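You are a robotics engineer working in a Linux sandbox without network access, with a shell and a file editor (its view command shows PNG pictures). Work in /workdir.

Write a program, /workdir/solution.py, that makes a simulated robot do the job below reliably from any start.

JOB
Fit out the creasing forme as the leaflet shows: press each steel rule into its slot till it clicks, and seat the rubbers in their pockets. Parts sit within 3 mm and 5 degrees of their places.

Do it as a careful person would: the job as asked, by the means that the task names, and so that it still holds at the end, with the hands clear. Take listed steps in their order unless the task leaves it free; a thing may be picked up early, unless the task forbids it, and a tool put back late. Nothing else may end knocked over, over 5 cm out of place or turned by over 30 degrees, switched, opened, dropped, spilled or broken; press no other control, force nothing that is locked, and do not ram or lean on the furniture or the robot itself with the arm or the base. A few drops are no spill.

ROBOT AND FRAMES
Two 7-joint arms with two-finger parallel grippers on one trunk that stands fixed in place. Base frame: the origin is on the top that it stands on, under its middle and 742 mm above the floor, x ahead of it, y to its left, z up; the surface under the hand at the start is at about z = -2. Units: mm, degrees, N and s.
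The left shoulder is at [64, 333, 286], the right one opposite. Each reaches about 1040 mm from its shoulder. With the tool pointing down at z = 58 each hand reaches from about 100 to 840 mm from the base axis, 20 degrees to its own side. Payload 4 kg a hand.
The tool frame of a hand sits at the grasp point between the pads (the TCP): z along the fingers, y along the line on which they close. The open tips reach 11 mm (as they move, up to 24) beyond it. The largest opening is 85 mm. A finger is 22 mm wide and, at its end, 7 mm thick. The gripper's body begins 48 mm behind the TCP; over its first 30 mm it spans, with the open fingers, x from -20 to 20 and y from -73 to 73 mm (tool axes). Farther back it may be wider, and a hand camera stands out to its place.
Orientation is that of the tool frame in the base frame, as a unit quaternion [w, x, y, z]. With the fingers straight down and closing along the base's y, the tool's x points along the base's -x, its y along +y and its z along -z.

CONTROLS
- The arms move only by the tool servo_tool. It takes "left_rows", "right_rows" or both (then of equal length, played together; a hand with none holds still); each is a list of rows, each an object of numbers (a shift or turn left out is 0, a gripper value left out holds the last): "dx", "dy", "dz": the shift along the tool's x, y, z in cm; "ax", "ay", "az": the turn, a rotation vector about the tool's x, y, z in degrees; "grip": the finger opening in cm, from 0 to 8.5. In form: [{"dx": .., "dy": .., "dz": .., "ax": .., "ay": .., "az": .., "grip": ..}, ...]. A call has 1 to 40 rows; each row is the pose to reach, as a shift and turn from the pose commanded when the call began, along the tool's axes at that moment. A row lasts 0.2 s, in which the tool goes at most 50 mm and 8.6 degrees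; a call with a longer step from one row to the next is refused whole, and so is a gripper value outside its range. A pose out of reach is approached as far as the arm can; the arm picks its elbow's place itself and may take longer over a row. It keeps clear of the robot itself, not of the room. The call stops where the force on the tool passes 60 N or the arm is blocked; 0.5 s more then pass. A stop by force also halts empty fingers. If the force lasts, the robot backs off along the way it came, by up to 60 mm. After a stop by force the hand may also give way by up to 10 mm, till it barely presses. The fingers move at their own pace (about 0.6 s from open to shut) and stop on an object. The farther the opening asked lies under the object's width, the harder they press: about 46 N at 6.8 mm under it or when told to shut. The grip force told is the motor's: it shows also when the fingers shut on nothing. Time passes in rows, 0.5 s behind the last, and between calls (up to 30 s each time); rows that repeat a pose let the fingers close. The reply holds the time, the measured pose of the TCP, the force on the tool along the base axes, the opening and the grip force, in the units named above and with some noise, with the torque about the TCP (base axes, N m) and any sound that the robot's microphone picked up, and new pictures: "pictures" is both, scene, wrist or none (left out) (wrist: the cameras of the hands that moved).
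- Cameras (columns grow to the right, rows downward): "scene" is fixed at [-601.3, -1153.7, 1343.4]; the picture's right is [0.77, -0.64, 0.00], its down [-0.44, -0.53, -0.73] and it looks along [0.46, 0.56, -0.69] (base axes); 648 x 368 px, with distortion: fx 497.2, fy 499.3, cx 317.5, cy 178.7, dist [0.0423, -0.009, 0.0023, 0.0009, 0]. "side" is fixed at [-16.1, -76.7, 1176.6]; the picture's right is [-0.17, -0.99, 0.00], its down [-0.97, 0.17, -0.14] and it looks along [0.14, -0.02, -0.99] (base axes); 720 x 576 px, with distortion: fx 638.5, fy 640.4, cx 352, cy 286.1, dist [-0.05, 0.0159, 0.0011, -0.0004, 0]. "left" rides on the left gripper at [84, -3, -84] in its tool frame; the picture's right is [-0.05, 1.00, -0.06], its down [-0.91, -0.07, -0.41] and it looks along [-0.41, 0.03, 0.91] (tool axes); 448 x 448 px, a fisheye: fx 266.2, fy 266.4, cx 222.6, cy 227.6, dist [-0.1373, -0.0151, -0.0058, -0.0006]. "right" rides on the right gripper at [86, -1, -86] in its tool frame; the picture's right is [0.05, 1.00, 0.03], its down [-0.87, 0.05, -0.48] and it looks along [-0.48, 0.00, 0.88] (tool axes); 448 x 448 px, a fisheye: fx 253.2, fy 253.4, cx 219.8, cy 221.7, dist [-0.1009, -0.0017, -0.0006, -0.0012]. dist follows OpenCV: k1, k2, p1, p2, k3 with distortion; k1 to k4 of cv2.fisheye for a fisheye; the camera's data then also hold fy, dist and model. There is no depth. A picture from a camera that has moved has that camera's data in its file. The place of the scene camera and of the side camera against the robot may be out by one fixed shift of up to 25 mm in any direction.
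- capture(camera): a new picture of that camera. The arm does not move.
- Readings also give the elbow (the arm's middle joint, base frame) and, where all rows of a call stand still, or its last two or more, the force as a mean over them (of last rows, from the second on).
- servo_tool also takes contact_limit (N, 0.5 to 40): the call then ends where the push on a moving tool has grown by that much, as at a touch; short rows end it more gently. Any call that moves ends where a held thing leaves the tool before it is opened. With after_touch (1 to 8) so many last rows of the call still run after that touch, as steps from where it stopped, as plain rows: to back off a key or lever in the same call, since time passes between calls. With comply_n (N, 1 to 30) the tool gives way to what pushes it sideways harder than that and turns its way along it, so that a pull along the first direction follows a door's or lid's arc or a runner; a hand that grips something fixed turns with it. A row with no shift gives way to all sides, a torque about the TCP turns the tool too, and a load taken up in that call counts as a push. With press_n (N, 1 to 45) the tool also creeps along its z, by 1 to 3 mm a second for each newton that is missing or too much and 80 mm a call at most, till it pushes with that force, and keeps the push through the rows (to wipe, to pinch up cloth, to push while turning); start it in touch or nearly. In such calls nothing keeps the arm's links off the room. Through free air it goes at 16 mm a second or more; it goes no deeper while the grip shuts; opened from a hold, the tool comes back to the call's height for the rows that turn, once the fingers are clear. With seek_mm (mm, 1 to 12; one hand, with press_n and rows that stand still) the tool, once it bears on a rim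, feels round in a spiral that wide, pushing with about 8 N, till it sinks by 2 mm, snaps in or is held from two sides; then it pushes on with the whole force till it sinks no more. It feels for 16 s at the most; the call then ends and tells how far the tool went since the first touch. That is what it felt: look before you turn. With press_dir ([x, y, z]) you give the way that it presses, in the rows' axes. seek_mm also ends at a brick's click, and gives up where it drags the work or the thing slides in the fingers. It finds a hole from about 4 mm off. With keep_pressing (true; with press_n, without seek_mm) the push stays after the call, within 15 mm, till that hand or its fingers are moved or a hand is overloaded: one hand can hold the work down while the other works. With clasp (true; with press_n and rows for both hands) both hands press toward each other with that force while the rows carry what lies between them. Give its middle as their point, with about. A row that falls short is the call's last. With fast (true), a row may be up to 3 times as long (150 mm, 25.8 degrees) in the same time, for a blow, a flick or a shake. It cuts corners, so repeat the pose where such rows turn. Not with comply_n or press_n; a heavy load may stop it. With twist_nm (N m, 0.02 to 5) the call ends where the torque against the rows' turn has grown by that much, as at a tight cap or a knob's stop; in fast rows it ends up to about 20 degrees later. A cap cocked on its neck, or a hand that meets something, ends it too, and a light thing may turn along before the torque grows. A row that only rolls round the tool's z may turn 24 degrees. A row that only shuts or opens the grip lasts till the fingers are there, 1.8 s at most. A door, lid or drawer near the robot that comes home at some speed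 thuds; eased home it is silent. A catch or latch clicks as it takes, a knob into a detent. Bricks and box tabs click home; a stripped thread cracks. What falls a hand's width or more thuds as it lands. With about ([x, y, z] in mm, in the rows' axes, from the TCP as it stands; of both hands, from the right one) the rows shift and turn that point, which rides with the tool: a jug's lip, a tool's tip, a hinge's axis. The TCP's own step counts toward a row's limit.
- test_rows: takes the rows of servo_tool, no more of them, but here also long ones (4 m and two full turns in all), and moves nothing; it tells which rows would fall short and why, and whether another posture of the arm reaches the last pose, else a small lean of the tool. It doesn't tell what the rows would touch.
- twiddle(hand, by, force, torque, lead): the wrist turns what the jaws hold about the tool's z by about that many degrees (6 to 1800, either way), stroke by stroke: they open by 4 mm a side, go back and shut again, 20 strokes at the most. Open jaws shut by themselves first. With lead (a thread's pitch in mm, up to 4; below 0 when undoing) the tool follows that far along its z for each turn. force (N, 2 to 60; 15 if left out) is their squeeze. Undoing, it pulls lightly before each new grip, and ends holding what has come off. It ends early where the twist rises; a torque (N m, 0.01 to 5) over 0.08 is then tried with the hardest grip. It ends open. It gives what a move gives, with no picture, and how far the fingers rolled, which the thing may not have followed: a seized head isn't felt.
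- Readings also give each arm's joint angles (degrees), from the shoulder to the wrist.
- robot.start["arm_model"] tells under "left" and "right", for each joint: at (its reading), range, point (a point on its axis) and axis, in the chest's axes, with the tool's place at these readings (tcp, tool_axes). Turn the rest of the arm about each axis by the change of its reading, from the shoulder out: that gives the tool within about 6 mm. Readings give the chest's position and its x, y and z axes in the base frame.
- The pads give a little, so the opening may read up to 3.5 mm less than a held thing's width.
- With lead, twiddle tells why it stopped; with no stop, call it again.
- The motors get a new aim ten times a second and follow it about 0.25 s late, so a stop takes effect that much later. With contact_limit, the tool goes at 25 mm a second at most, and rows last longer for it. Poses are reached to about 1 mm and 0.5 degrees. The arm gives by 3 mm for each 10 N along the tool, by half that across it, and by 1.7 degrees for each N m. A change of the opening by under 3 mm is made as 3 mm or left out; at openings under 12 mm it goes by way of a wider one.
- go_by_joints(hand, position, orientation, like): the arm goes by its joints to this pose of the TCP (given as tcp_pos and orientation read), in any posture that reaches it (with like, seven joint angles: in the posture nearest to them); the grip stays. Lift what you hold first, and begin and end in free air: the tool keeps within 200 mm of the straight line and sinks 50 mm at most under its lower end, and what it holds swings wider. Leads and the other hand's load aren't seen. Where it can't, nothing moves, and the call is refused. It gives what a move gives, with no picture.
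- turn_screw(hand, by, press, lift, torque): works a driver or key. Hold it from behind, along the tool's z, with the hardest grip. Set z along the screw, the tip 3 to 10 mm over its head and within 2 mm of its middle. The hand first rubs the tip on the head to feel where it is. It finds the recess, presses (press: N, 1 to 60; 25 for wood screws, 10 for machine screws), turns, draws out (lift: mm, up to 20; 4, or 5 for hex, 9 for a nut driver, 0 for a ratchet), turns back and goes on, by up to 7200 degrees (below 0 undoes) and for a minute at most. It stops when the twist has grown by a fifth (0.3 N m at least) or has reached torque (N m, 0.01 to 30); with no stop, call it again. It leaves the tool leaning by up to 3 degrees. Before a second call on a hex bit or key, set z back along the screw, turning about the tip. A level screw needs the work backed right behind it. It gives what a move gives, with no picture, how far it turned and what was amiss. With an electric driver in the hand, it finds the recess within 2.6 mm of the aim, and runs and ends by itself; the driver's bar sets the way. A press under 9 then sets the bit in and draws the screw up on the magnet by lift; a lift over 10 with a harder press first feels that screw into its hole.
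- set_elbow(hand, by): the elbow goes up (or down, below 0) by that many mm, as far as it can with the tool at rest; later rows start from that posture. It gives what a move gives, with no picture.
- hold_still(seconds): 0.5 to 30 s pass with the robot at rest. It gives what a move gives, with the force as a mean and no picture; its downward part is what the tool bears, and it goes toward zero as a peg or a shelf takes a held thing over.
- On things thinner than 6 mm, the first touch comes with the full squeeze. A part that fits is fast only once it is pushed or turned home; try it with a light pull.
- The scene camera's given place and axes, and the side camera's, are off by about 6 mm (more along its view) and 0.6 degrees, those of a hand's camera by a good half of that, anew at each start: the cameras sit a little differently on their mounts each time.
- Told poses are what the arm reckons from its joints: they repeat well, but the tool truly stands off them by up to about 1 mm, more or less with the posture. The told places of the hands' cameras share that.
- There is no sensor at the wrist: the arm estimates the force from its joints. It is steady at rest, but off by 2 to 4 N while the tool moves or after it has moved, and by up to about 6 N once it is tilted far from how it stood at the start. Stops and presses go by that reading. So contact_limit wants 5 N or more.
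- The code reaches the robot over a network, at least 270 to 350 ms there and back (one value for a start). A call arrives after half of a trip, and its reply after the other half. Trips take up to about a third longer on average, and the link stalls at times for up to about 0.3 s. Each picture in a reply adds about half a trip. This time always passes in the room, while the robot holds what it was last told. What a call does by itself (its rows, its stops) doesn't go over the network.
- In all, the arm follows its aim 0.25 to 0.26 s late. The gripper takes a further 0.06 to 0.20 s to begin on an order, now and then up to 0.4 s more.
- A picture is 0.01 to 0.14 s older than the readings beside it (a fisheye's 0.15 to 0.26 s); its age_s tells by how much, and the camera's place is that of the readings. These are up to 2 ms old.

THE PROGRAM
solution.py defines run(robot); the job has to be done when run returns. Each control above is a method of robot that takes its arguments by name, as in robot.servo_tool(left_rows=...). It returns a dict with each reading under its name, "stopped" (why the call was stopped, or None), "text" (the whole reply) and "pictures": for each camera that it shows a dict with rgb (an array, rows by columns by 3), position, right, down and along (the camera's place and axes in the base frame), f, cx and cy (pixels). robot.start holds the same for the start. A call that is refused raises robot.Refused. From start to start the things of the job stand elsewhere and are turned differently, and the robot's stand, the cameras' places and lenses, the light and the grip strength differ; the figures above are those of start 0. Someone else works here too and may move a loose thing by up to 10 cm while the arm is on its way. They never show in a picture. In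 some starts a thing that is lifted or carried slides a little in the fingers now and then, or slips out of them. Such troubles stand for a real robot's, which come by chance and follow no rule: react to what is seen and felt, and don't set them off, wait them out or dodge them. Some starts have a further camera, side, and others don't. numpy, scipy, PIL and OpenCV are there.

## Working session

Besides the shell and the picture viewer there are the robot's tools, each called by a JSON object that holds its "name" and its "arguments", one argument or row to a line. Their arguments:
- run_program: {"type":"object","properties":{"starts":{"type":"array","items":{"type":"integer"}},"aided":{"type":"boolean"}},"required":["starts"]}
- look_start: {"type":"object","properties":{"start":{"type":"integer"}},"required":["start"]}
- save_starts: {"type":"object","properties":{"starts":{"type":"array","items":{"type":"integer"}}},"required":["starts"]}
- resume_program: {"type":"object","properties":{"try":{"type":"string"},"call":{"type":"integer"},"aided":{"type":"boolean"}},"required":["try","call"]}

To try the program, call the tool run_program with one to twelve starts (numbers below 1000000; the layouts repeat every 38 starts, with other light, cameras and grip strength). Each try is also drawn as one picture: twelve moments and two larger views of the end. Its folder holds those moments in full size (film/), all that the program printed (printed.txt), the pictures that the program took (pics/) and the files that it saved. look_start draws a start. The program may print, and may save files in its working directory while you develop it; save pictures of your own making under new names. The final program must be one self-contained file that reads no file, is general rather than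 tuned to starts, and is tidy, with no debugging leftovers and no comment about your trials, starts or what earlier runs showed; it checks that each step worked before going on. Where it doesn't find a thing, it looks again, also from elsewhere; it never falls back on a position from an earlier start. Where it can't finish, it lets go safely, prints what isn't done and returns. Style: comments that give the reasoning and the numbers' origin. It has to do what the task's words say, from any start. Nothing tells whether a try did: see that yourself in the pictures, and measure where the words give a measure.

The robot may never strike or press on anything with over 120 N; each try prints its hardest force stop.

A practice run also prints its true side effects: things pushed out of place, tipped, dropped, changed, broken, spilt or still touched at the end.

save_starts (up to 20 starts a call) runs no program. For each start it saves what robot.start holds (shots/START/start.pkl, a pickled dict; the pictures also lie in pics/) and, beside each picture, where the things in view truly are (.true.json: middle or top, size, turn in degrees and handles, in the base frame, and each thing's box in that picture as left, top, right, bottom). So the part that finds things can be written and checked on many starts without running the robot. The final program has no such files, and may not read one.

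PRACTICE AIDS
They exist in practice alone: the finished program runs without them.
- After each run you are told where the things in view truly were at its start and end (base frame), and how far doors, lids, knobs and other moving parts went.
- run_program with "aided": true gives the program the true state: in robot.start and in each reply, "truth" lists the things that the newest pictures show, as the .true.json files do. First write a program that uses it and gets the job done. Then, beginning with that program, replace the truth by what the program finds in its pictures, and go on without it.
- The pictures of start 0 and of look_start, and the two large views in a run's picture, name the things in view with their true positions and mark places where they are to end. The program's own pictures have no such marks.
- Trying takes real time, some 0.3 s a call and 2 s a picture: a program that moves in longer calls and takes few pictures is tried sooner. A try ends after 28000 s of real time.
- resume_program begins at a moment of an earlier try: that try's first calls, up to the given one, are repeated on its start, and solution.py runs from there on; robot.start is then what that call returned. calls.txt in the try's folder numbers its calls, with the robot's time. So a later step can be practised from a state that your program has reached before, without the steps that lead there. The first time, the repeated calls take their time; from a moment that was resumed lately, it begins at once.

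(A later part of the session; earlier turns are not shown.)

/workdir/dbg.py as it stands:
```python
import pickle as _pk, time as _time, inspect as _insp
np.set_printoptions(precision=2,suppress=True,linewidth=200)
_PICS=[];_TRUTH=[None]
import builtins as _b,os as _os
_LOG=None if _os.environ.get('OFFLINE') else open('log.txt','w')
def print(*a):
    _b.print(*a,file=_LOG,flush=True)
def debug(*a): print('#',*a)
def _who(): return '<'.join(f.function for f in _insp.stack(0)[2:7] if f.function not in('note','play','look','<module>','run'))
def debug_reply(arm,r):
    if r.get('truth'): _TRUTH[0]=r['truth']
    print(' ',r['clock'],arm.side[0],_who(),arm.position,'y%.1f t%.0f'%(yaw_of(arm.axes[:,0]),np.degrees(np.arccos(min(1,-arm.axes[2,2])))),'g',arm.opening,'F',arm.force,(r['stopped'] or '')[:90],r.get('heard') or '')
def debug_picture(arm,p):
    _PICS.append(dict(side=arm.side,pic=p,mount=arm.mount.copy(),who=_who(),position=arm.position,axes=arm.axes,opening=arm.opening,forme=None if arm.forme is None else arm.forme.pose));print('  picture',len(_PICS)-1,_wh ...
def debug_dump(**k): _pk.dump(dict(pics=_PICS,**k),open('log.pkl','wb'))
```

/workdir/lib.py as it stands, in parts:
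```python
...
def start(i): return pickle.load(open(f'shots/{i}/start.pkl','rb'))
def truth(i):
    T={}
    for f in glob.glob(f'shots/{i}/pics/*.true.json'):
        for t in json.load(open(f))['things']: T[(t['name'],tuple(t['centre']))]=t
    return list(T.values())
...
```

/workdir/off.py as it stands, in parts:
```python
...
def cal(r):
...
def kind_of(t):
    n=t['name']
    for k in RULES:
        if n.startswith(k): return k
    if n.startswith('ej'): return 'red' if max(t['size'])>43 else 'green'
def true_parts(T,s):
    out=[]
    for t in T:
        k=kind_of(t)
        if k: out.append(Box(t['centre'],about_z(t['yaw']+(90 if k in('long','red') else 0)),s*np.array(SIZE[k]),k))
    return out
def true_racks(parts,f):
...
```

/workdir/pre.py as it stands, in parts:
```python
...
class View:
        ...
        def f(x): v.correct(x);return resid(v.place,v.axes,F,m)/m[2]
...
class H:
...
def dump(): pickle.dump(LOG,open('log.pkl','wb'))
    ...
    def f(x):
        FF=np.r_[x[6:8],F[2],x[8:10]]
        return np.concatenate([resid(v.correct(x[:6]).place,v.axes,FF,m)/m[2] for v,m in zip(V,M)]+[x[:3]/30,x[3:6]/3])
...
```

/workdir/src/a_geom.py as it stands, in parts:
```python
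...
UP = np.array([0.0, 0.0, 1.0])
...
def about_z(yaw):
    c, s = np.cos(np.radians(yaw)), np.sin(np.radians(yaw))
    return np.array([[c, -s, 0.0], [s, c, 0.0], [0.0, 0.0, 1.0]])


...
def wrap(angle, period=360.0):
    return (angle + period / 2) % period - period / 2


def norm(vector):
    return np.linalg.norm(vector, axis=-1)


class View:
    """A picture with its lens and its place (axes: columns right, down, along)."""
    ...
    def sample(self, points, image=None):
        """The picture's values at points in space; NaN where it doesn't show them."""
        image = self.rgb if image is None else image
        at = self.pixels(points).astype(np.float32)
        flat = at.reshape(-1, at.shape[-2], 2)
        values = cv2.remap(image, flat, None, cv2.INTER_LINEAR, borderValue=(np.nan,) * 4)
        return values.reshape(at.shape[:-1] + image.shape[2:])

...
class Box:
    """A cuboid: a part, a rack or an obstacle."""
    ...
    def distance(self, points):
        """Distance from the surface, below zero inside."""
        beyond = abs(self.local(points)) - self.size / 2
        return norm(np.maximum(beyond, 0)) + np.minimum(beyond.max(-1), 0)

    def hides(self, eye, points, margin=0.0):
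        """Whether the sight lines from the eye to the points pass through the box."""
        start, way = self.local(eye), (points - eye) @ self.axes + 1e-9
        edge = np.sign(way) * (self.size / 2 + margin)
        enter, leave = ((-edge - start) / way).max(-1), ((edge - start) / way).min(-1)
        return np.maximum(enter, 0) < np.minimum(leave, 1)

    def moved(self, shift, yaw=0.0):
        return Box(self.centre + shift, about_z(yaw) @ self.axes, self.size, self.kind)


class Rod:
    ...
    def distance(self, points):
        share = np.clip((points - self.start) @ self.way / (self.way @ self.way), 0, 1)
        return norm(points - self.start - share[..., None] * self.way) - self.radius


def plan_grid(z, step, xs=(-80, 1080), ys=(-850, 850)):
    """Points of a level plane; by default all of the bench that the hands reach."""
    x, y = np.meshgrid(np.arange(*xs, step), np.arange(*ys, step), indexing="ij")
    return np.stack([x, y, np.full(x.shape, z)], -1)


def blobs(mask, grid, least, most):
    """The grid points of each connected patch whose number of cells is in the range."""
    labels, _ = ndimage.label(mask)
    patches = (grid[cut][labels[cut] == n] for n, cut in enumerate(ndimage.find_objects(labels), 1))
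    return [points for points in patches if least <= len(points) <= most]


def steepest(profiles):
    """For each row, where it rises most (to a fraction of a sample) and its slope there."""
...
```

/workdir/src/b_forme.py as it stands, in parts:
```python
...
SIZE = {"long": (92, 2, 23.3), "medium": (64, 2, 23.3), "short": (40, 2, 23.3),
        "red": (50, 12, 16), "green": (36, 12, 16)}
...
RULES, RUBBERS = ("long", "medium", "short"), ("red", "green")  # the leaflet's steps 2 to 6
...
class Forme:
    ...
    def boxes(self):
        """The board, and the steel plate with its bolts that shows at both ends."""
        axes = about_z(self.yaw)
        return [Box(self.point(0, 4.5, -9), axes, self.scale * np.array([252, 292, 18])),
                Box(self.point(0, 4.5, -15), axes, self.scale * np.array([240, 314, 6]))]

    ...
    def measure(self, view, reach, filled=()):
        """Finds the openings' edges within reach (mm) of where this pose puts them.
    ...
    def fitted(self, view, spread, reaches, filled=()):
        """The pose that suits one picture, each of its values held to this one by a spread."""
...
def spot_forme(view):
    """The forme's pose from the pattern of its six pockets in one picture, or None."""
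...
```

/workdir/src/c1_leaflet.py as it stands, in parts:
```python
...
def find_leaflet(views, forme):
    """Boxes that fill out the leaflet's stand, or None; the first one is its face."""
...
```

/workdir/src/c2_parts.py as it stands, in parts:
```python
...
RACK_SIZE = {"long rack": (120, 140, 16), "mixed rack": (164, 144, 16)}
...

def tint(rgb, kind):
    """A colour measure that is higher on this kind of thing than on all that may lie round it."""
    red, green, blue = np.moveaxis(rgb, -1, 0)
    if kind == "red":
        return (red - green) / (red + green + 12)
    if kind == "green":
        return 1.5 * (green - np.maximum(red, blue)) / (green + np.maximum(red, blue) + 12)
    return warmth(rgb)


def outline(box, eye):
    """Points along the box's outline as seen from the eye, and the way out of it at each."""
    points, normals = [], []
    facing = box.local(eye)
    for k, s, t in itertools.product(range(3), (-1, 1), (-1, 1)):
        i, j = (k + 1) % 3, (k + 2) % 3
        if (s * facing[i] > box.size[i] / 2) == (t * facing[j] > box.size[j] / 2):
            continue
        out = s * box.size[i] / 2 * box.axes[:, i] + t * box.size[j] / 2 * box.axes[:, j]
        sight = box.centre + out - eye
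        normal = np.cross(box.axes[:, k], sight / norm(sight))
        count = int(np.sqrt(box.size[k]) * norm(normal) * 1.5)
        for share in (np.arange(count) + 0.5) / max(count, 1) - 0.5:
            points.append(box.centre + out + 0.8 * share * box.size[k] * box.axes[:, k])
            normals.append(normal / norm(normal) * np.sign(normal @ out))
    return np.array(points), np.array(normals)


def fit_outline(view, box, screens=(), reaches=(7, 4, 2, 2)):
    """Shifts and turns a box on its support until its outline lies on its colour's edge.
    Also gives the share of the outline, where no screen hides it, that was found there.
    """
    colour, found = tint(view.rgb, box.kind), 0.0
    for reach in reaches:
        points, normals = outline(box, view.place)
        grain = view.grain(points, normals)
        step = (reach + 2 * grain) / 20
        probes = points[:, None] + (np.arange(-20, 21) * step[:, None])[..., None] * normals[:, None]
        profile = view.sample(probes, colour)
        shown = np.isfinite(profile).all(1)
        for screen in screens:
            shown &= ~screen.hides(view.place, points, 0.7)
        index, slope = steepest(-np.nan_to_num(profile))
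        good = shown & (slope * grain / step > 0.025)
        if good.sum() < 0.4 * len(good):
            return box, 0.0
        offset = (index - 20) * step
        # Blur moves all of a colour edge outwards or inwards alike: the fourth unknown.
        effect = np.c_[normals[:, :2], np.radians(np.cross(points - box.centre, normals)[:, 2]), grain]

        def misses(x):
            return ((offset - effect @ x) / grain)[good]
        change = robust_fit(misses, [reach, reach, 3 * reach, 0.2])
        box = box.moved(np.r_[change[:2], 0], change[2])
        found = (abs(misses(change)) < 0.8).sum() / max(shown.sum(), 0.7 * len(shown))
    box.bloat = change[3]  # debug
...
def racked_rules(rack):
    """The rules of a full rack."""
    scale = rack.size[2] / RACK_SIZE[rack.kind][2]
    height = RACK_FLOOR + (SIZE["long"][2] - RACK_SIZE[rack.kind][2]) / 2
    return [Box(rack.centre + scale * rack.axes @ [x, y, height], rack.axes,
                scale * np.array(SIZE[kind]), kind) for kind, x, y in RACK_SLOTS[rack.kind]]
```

```bash
cd /workdir && python3 - <<'E'
s=open('src/c2_parts.py').read()
a=s.index("def tint");b=s.index("def outline")
s=s[:a]+'''def tint(rgb, kind):
    """A hue measure that is highest on this kind of thing, and the brightness it was divided by."""
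    red, green, blue = np.moveaxis(rgb, -1, 0)
    own, other = {"red": (red, green), "green": (green, np.maximum(red, blue))}.get(kind, (red, blue))
    brightness = (own + other + 12) / (1.5 if kind == "green" else 1)  # the green is a dull one
    return np.stack([(own - other) / brightness, brightness], -1)


'''+s[b:]
s=s.replace('''        profile = view.sample(probes, colour)
        shown = np.isfinite(profile).all(1)
''','''        hue, brightness = np.moveaxis(np.nan_to_num(view.sample(probes, colour)), -1, 0)
        shown = brightness.all(1)
''').replace('''steepest(-np.nan_to_num(profile))''','steepest(-hue)').replace('''        offset = (index - 20) * step
''','''        # The hue tells which edge it is, but leans to its darker side; the amount of colour doesn't.
        fine = steepest((hue[:, -4:].mean(1, keepdims=True) - hue) * brightness)[0]
        offset = (index - 20) * step + np.clip((fine - index) * step, -grain, grain)
''')
s+='''

def steel_shows(view, rule):
    """Brightness of a racked rule's top edge against the wood beside it; under 1 for a bare slot."""
    along, across = np.meshgrid(np.linspace(-0.45, 0.45, 20) * rule.size[0], [-12, 12, -1, 0, 1])
    points = np.stack([along, across, np.full(along.shape, rule.size[2] / 2)], -1)
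    blue = np.nan_to_num(view.sample(rule.centre + points @ rule.axes.T))[..., 2] + 5
    return np.mean(np.minimum(blue[2:].mean(0) / blue[:2].mean(0), 1.5))


def spot_things(view, forme, kind, screens):
    """The racks or loose rubbers of a kind that a picture shows: (share of outline found, box)."""
    is_rack = kind in RACK_SIZE
    size = forme.scale * np.array(RACK_SIZE[kind] if is_rack else SIZE[kind])
    grid = plan_grid(forme.table + 0.7 * size[2], 2.5)
    hue = np.nan_to_num(view.sample(grid, cv2.GaussianBlur(tint(view.rgb, kind)[..., 0], (0, 0), 0.8)))
    if is_rack:
        mask = hue > 0.17
        for screen in screens + forme.boxes():
            mask[mask] = ~screen.hides(view.place, grid[mask], 3)
        # Closing covers the rules; opening drops a rubber that touches the rack.
        mask = cv2.morphologyEx(mask.astype(np.uint8), cv2.MORPH_CLOSE, np.ones((3, 3)))
        mask = cv2.morphologyEx(ndimage.binary_fill_holes(mask).astype(np.uint8), cv2.MORPH_OPEN,
                                cv2.getStructuringElement(cv2.MORPH_ELLIPSE, (17, 17)))
    else:
        ground = cv2.morphologyEx(hue, cv2.MORPH_OPEN, np.ones((17, 17)))
        peak = cv2.dilate(hue, np.ones((7, 7)))
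        mask = (2 * hue > peak + ground) & (peak - ground > 0.13) & (peak > (0.27 if kind == "red" else 0.1))
    cells, found = size[0] * size[1] / 2.5 ** 2, []
    for points in blobs(mask, grid, 0.6 * cells, (1.6 if is_rack else 6) * cells):
        (x, y), sides, angle = cv2.minAreaRect(points[:, :2].astype(np.float32))
        guess = Box([x, y, forme.table + size[2] / 2], about_z(angle + 90 * (sides[0] < sides[1])), size, kind)
        if any(screen.hides(view.place, guess.centre + 6 * UP) for screen in screens):
            continue
        fits = [fit_outline(view, guess.moved(0, yaw), screens + forme.boxes()) for yaw in ((0, 90) if is_rack else (0,))]
        box, share = max(fits, key=lambda fit: fit[1])
        if is_rack:
            box = max((box, box.moved(0, 180)),
                      key=lambda rack: sum(steel_shows(view, rule) * rule.size[0] for rule in racked_rules(rack)))
        if share > 0.6:
            found.append((share, box))
    return found
'''
open('src/c2_parts.py','w').write(s)
E
cat > t_things.py <<'E'
from off import *
import off
off.debug=lambda *a:None
for r in sys.argv[1:] or ['009_start2','009_start4','010_start10','010_start5','010_start19','010_start20','010_start23','010_start26']:
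    L=cal(r);P=L['pics'];f=P[0]['f'];B=find_leaflet([p['view'] for p in P[:7]],f)
    parts=true_parts(L['start']['truth'],f.scale);things=true_racks(parts,f)+[q for q in parts if q.kind in RUBBERS]
    hits={id(t):[] for t in things};t0=time.time()
    for k,p in enumerate(P):
        for kind in list(RACK_SIZE)+list(RUBBERS):
            for q,b in spot_things(p['view'],p['f'],kind,B):
                m=[t for t in things if t.kind==kind and norm((t.centre-b.centre)[:2])<12]
                if m: hits[id(m[0])].append('%d:%.1f/%.0f/%.0f'%(k,norm((m[0].centre-b.centre)[:2]),wrap(b.yaw-m[0].yaw,360 if kind=='mixed rack' else 180),q*10))
                else: print('  FALSE',k,kind,b.centre,'%.2f'%q)
    print(r,'%.2f s/pic'%((time.time()-t0)/len(P)))
    for t in things: print('  ',t.kind,t.centre[:2],*hits[id(t)])
E
python3 t_things.py
```

```text
  FALSE 1 long rack [ 210.12 -180.08    6.23] 0.78
  FALSE 9 long rack [ 234.51 -194.48    6.84] 0.62
  FALSE 9 mixed rack [ 811.21 -213.06    6.84] 0.67
  FALSE 10 long rack [ 236.27 -197.47    6.84] 0.68
  FALSE 14 mixed rack [ 793.72 -188.13    6.84] 0.65
009_start2 0.25 s/pic
   long rack [ 796.5 -207.5] 9:1.0/-0/10 10:4.0/-1/9 11:2.4/-0/10 14:3.4/-0/10 16:0.4/-0/10 18:1.0/-0/8
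   mixed rack [ 221.7  -196.13] 1:0.5/0/10 2:0.1/0/8 5:2.0/0/9 9:3.9/0/8 10:0.9/0/10 11:0.6/0/8 12:0.5/1/10 17:1.0/0/10
   red [  42. -183.] 1:1.9/-0/9 9:3.0/0/8 10:1.3/1/10 11:1.8/-5/9 12:1.4/-0/9 17:1.2/0/10
   red [169. -57.] 0:2.0/-1/7 1:1.0/0/10 2:2.1/1/9 4:1.2/1/9 5:2.4/1/10 6:1.1/-2/8 7:0.6/-0/10 8:1.5/0/7 9:2.6/-4/9 10:1.3/1/10 11:0.0/-1/8 12:0.9/-0/10 17:0.9/-0/9
   red [338. 207.] 0:0.7/1/10 1:1.9/-0/10 2:3.6/-0/10 3:3.1/2/9 4:1.4/-6/8 7:2.2/1/10 8:1.3/-0/7 9:4.8/-2/9 10:4.4/-0/10 11:2.9/0/9 12:3.9/0/10 13:3.5/-2/10 14:1.3/-0/10 17:6.2/1/10
   red [ 940. -147.] 2:2.0/-0/9 3:1.4/6/7 5:0.9/4/10 11:2.9/2/10 14:3.5/-1/10 16:1.1/0/10 18:2.4/-0/10
   green [347.  61.] 0:0.8/1/10 1:1.5/-1/10 2:1.2/-0/10 3:1.8/1/9 5:1.3/-1/7 6:1.0/-0/10 7:0.6/0/10 8:0.9/0/10 9:3.6/3/9 10:1.2/-2/10 11:2.0/-5/8 12:1.2/1/10 14:0.4/-0/10 17:3.4/1/10
   green [ 696. -120.] 0:2.3/4/9 1:1.9/4/10 2:1.7/4/10 3:1.0/-2/10 4:1.1/-0/10 5:0.4/1/9 6:1.6/2/10 7:3.5/4/10 9:2.2/-3/10 10:1.9/0/10 11:0.9/-0/10 12:0.5/1/7 13:0.5/0/10 14:1.2/-0/10 16:1.0/0/10 18:0.5/-0/10
  FALSE 1 long rack [ 359.16 -188.6     6.97] 0.65
  FALSE 1 green [791.74 377.59   6.97] 0.62
  FALSE 2 long rack [ 347.84 -157.09    6.97] 0.70
  FALSE 5 long rack [ 360.32 -146.47    6.97] 0.73
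009_start4 0.26 s/pic
   long rack [353.   374.75] 0:0.7/-0/10 2:1.6/0/8 7:0.7/-0/10 8:0.8/-0/9
   mixed rack [ 359.91 -166.61] 1:2.3/0/10 2:2.5/1/10 5:1.0/0/10 11:1.1/-0/10 12:1.2/-0/8 13:2.8/-0/10 18:1.5/0/10
   red [574. 433.] 0:3.0/-0/8 1:0.9/-1/8 2:1.1/3/8 3:1.7/-0/10 5:1.0/2/10 7:1.0/-2/8 14:3.1/1/8 16:2.8/1/9
   red [168. 226.] 0:2.0/-0/10 1:0.1/1/10 2:1.7/-1/10 3:1.7/-0/10 4:2.4/0/10 5:1.1/-0/10 6:0.8/-0/10 7:1.8/1/10 8:2.3/-0/10 9:0.4/1/10 10:0.7/0/10 12:1.4/-1/10 13:1.2/-0/9 14:1.5/-0/10 15:0.3/-0/10 16:1.0/1/10
   red [503. 157.] 0:1.7/-1/9 1:0.2/-3/8 2:0.5/0/8 3:0.4/-3/6 4:0.5/-2/9 5:0.9/-3/8 6:0.1/-1/7 8:0.9/-0/10 12:0.8/-4/8 13:1.1/-0/9 14:1.1/-1/8 16:1.3/-2/7 17:1.7/-1/7
   red [542. 365.] 0:1.4/-0/10 1:2.8/-1/10 2:2.5/1/10 3:1.2/-1/10 5:0.2/1/10 7:0.5/1/9 8:0.9/-0/10 13:1.2/-2/9 14:1.5/-0/9 16:2.5/3/9
   green [192. 125.] 0:2.2/0/8 1:0.9/-0/10 2:1.1/-1/10 3:4.4/1/6 6:0.6/-1/10 9:0.1/-0/10 10:0.7/-1/10 11:3.0/-0/10 12:0.6/-1/9 13:0.5/-2/9 15:0.3/-1/10 17:0.5/-0/10 18:0.8/1/8
   green [ 158. -232.] 1:0.7/-1/9 2:3.1/-3/10 5:4.4/1/7 11:2.7/-0/10 12:1.6/-0/10 13:4.3/-1/10 15:7.4/-0/9 17:3.5/-2/8 18:3.2/-1/10
  FALSE 1 long rack [225.15 375.11   8.45] 0.72
  FALSE 2 long rack [228.14 374.95   8.45] 0.66
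  FALSE 3 green [336.43 781.36   8.45] 0.71
  FALSE 5 green [349.44 700.85   8.45] 0.68
  FALSE 10 long rack [225.48 388.09   8.09] 0.92
  FALSE 10 mixed rack [226.7  405.83   8.09] 0.90
  FALSE 10 green [ 837.84 -264.79    8.09] 0.62
  FALSE 12 long rack [226.1  375.95   8.09] 0.73
010_start10 0.26 s/pic
   long rack [ 335.25 -239.25] 1:1.5/1/10 2:2.9/0/8 10:1.3/0/10 11:0.9/0/9 17:0.0/0/10
   mixed rack [226.47 392.57] 0:1.0/-0/10 1:3.2/-0/8 2:3.1/-0/9 3:3.1/-0/9 7:1.2/-0/10 9:1.2/-0/10 15:1.4/-0/9
   red [480. 303.] 0:3.3/0/9 1:3.4/2/9 2:2.7/1/9 3:1.3/0/9 4:2.3/1/7 5:0.8/1/9 9:1.9/2/9 12:3.4/-0/9 13:0.9/1/10 15:1.5/3/9 16:1.9/5/9
   red [340. 261.] 0:1.7/-1/10 1:2.5/1/9 2:1.7/-1/10 3:0.3/0/10 5:0.5/-1/6 6:0.5/0/10 7:2.0/0/10 8:1.3/0/9 9:1.3/0/10 11:3.7/-0/10 12:1.8/-0/10 13:0.1/-1/9 15:0.4/-2/10 16:0.4/-0/10
   red [475. -45.] 2:3.9/0/8 3:1.7/1/7 4:1.2/1/9 5:0.8/1/8 6:2.9/2/9 10:2.5/-1/8 11:1.4/1/8 12:0.4/2/8 14:1.2/0/9 15:1.5/1/9 16:1.3/1/8 17:0.4/-0/9 18:0.3/0/9
   red [197. 174.] 0:1.0/-3/8 1:1.3/-1/10 2:0.7/-1/10 3:1.1/4/7 4:0.7/-0/8 5:0.6/3/8 6:0.2/-1/8 7:1.9/-0/10 8:1.1/-0/10 9:1.2/-1/9 10:8.0/-1/8 11:7.1/1/7 12:2.2/-0/10 13:0.5/-1/9 14:0.8/-0/8 15:0.3/2/9 18:2.0/4/8
   green [ 184. -110.] 0:2.9/-8/8 1:1.7/-1/9 2:0.6/0/10 4:3.1/1/10 5:2.6/-0/9 6:1.9/-1/9 7:5.2/-2/8 10:6.5/-3/7 11:0.5/-2/10 12:0.4/0/10 13:3.4/2/8 14:1.1/0/10 15:1.5/-0/8 16:1.8/-1/7 17:0.6/2/9
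   green [455. 376.] 0:2.1/1/10 1:5.0/-1/9 2:2.7/3/9 3:0.7/2/9 7:2.7/-6/8 9:0.8/3/8 12:6.4/19/9 13:2.1/4/7
  FALSE 1 long rack [ 301.92 -323.66    0.77] 0.67
  FALSE 2 long rack [ 300.33 -324.49    0.77] 0.82
  FALSE 5 long rack [ 299.91 -325.8     0.77] 0.69
010_start5 0.31 s/pic
   long rack [294.75 261.75] 0:0.8/-0/10 1:1.7/-0/10 2:0.9/-0/10 3:0.1/-0/10 4:1.8/-0/7
   mixed rack [ 297.57 -342.86] 1:0.5/0/9 2:0.9/0/10 5:1.4/0/9
   red [190. 313.] 0:0.7/-1/10 1:3.4/-0/8 2:0.4/-1/10 3:1.3/3/8
   red [629. 201.] 0:2.4/2/9 2:2.4/-2/10 5:1.7/3/8
   red [431. 216.] 0:1.2/-0/8 2:0.8/-0/10 3:0.2/0/10
   red [243. 445.] 0:0.4/0/10 1:2.1/-1/8 2:2.3/-0/10
   green [182. -97.] 0:1.1/1/9 1:0.4/1/8 2:0.3/0/10 3:0.2/0/8 4:0.7/-1/9 5:0.4/-1/10 6:0.8/0/10
   green [ 539. -351.] 2:2.7/7/9
  FALSE 0 green [966.   574.9    1.71] 0.78
  FALSE 0 green [1008.98  194.94    1.71] 0.68
  FALSE 0 green [1065.09  190.59    1.71] 0.70
  FALSE 1 green [750.44 346.92   1.71] 0.63
  FALSE 2 green [ 850.91 -571.32    1.71] 0.67
  FALSE 2 green [992.24  -3.13   1.71] 0.61
  FALSE 5 long rack [ 304.95 -211.52    1.71] 0.67
  FALSE 5 mixed rack [ 308.12 -212.86    1.71] 0.61
010_start19 0.36 s/pic
   long rack [226.5 370. ] 0:0.8/0/10 1:2.8/-0/8 2:3.8/1/9
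   mixed rack [ 318.77 -222.62] 1:1.1/0/9 2:0.8/0/8
   red [ 514. -220.] 0:2.5/-5/9 1:1.9/-2/9 2:1.7/-1/10 3:2.2/-1/9 5:1.5/1/6 6:5.2/1/10
   red [316. 514.] 0:2.4/0/10 1:7.0/1/9 2:7.9/3/10
   red [ 364. -358.] 1:0.6/0/10 2:2.7/-1/9
   red [183. 110.] 0:0.6/-1/9 1:0.8/0/10 2:1.0/0/9 3:0.3/-0/10 6:0.8/0/8
   green [438. 378.] 0:1.5/-1/10 1:2.5/2/9 2:5.8/-13/8 3:5.2/3/9
   green [ 77. 132.] 0:0.1/2/9 1:0.3/-1/10 2:0.8/0/9 5:1.6/0/9 6:1.5/-0/10
  FALSE 5 long rack [ 249.99 -304.66    0.76] 0.61
010_start20 0.30 s/pic
   long rack [ 261.25 -312.  ] 1:1.7/1/10 2:1.9/1/10
   mixed rack [266.08 259.73] 0:0.2/0/10 1:1.5/1/10 2:2.9/0/10
   red [124. 139.] 0:0.1/-1/10 1:0.8/0/10 2:0.4/-1/10 6:0.6/-1/10
   red [386. 231.] 0:0.8/-0/10 1:2.7/-1/10 2:2.8/-0/8 3:0.2/-1/9 4:1.5/-3/9 5:0.4/-1/7
   red [ 484. -261.] 1:1.7/-2/10 2:2.9/0/10 3:0.6/0/10 5:0.5/0/10 6:3.1/-1/10
   red [335. 367.] 0:0.4/0/10 1:2.6/-3/10 2:3.7/0/9 3:1.4/-4/7
   green [ 601. -208.] 5:0.6/5/7
   green [396. 367.] 0:0.5/-0/10 1:1.4/-6/8 2:1.2/2/10 3:0.5/0/10
  FALSE 0 mixed rack [238.39 215.62  -1.39] 0.64
  FALSE 1 long rack [ 285.73 -325.3    -1.39] 0.77
  FALSE 1 mixed rack [239.63 216.82  -1.39] 0.70
  FALSE 2 long rack [ 285.2  -319.57   -1.39] 0.60
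  FALSE 2 mixed rack [235.42 219.31  -1.39] 0.68
  FALSE 3 long rack [ 284.7  -319.69   -1.39] 0.68
010_start23 0.28 s/pic
   long rack [220.  215.5] 0:2.0/1/10 1:1.2/0/10 2:1.9/1/10 3:0.3/0/8 4:0.1/0/8
   mixed rack [ 290.91 -337.62] 1:3.6/0/9 2:1.9/0/8 3:2.0/0/10 6:3.7/0/8
   red [227. 323.] 0:1.7/1/10 1:0.2/-0/10 2:3.6/2/9 3:0.6/-2/9
   red [333. 342.] 0:1.1/0/10 1:1.4/0/10 2:1.1/1/8 3:1.4/-1/9
   red [307. 253.] 0:1.9/0/10 1:0.8/-0/10 2:0.9/0/8 3:1.0/-1/9 4:2.1/-3/10 5:0.7/-1/7
   red [95. 41.] 0:3.2/2/10 1:3.0/0/10 2:1.5/-2/10 3:1.0/-0/7 5:1.2/-0/10 6:1.1/-0/10
   green [ 433. -221.] 1:5.4/-2/8 2:1.2/2/9 3:1.8/-1/8 4:1.9/-9/7 5:2.7/2/9 6:3.7/-1/10
   green [ 176. -410.] 1:3.5/23/8
  FALSE 1 long rack [ 415.6  -340.44   -0.29] 0.72
  FALSE 2 long rack [ 449.17 -363.78   -0.29] 0.70
  FALSE 3 red [ 971.58 -772.89   -0.29] 0.71
  FALSE 5 long rack [ 414.45 -337.88   -0.29] 0.74
  FALSE 5 green [-80.76  85.75  -0.29] 0.76
  FALSE 6 long rack [ 415.18 -340.92   -0.29] 0.87
010_start26 0.29 s/pic
   long rack [333.5 191. ] 0:1.7/0/10 2:1.7/0/10 3:1.2/0/7 4:3.5/0/8 5:1.4/-0/6
   mixed rack [ 430.43 -351.42] 1:0.8/-1/10 2:1.9/-1/9 3:2.1/180/9 5:0.7/-0/8 6:10.9/-89/7
   red [493. 330.] 0:0.8/-0/10 1:1.3/-2/9 2:6.1/-1/8 3:3.4/-1/10
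   red [498. 255.] 0:2.1/-0/10 2:2.2/4/7 3:2.5/1/10
   red [378. 312.] 0:0.8/-0/10 1:3.8/1/10 2:5.5/0/7
   red [ 177. -378.] 1:1.5/1/10 5:2.3/1/10 6:4.6/1/10
   green [  79. -159.] 1:0.7/-2/9 2:3.0/-9/9 4:2.4/3/9 5:2.3/-2/8 6:2.8/-1/10
   green [ 85. 119.] 0:2.0/1/10 1:0.8/0/10 2:2.4/2/10 6:3.6/-0/10
```

```bash
cd /workdir && cat > mk_layouts.py <<'E'
from off import *
import off
off.debug=lambda *a:None
out={}
for i in range(28):
    S=start(i);V=[View(p) for p in S['pictures'].values()];T=truth(i)
    F=[(len(f.measure(v,1.5)[0]),k,f) for k,v in enumerate(V) for f in [spot_forme(v)] if f];f=max(F)[2]
    s=np.mean([max(t['size'])/SIZE[kind_of(t)][0] for t in T if kind_of(t) in('long','medium')])
    z=np.mean([t['foot_top_z'][0] for t in T if kind_of(t) in RUBBERS])
    v=V[max(F)[1]];f=Forme(np.r_[f.pose[:2],z+18*s,f.yaw,s]).fitted(v,[5,5,.01,1,.001],(5,3,1.5))
    L=find_leaflet(V,f);P=true_parts(T,s)
    for p in P:
        if p.kind in RUBBERS: p.centre[2]=z+8*s
    R=true_racks(P,f);U=[p for p in P if p.kind in RUBBERS]
    def rim(b): 
        g=np.array([(x,y,0) for x in np.linspace(-.5,.5,21) for y in np.linspace(-.5,.5,5)]);return b.centre+(g*b.size)@b.axes.T-4*UP
    print(i,len(R),len(U),'same %.0f'%min([a.distance(rim(b)).min() for a in U for b in U if a is not b and a.kind==b.kind]),'gaps',np.sort([min(a.distance(rim(b)).min() for a in U+R+f.boxes()+L if a is not b) for b in U]).round()[:4],sorted(set(t['name'] for t in T if not kind_of(t))))
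    out[i]=dict(forme=f.pose,leaflet=[(b.centre,b.axes,b.size) for b in L],things=[(b.centre,b.axes,b.size,b.kind) for b in R+U])
pickle.dump(out,open('layouts.pkl','wb'))
E
python3 mk_layouts.py
```

```text
0 2 6 same 73 gaps [16. 29. 46. 50.] []
1 2 6 same 82 gaps [17. 30. 34. 51.] []
2 2 6 same 136 gaps [ 8. 36. 43. 66.] []
3 2 6 same 93 gaps [23. 28. 51. 63.] []
4 2 6 same 39 gaps [ 0. 13. 38. 39.] []
5 2 6 same 108 gaps [24. 30. 40. 53.] []
6 2 6 same 120 gaps [48. 48. 53. 54.] []
7 2 6 same 214 gaps [ 6. 15. 48. 52.] []
8 2 6 same 56 gaps [50. 55. 56. 56.] []
9 2 6 same 206 gaps [20. 23. 30. 32.] []
10 2 6 same 98 gaps [-4.  4. 29. 40.] []
11 2 6 same 134 gaps [11. 15. 19. 34.] []
12 2 6 same 133 gaps [50. 58. 59. 64.] []
13 2 6 same 52 gaps [19. 31. 40. 52.] []
14 2 6 same 88 gaps [ 9. 16. 23. 36.] []
15 2 6 same 94 gaps [32. 40. 42. 73.] []
16 2 6 same 122 gaps [19. 23. 33. 39.] []
17 2 6 same 170 gaps [10. 19. 45. 52.] []
18 2 6 same 46 gaps [-2. 18. 42. 46.] []
19 2 6 same 167 gaps [22. 24. 66. 69.] []
20 2 6 same 96 gaps [19. 27. 33. 40.] []
21 2 6 same 18 gaps [16. 18. 18. 24.] []
22 2 6 same 45 gaps [29. 45. 45. 59.] []
23 2 6 same 59 gaps [16. 16. 52. 55.] []
24 2 6 same 75 gaps [18. 33. 33. 36.] []
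25 2 6 same 68 gaps [18. 36. 42. 64.] []
26 2 6 same 43 gaps [ 43.  43.  48. 126.] []
27 2 6 same 31 gaps [28. 29. 30. 31.] []
```

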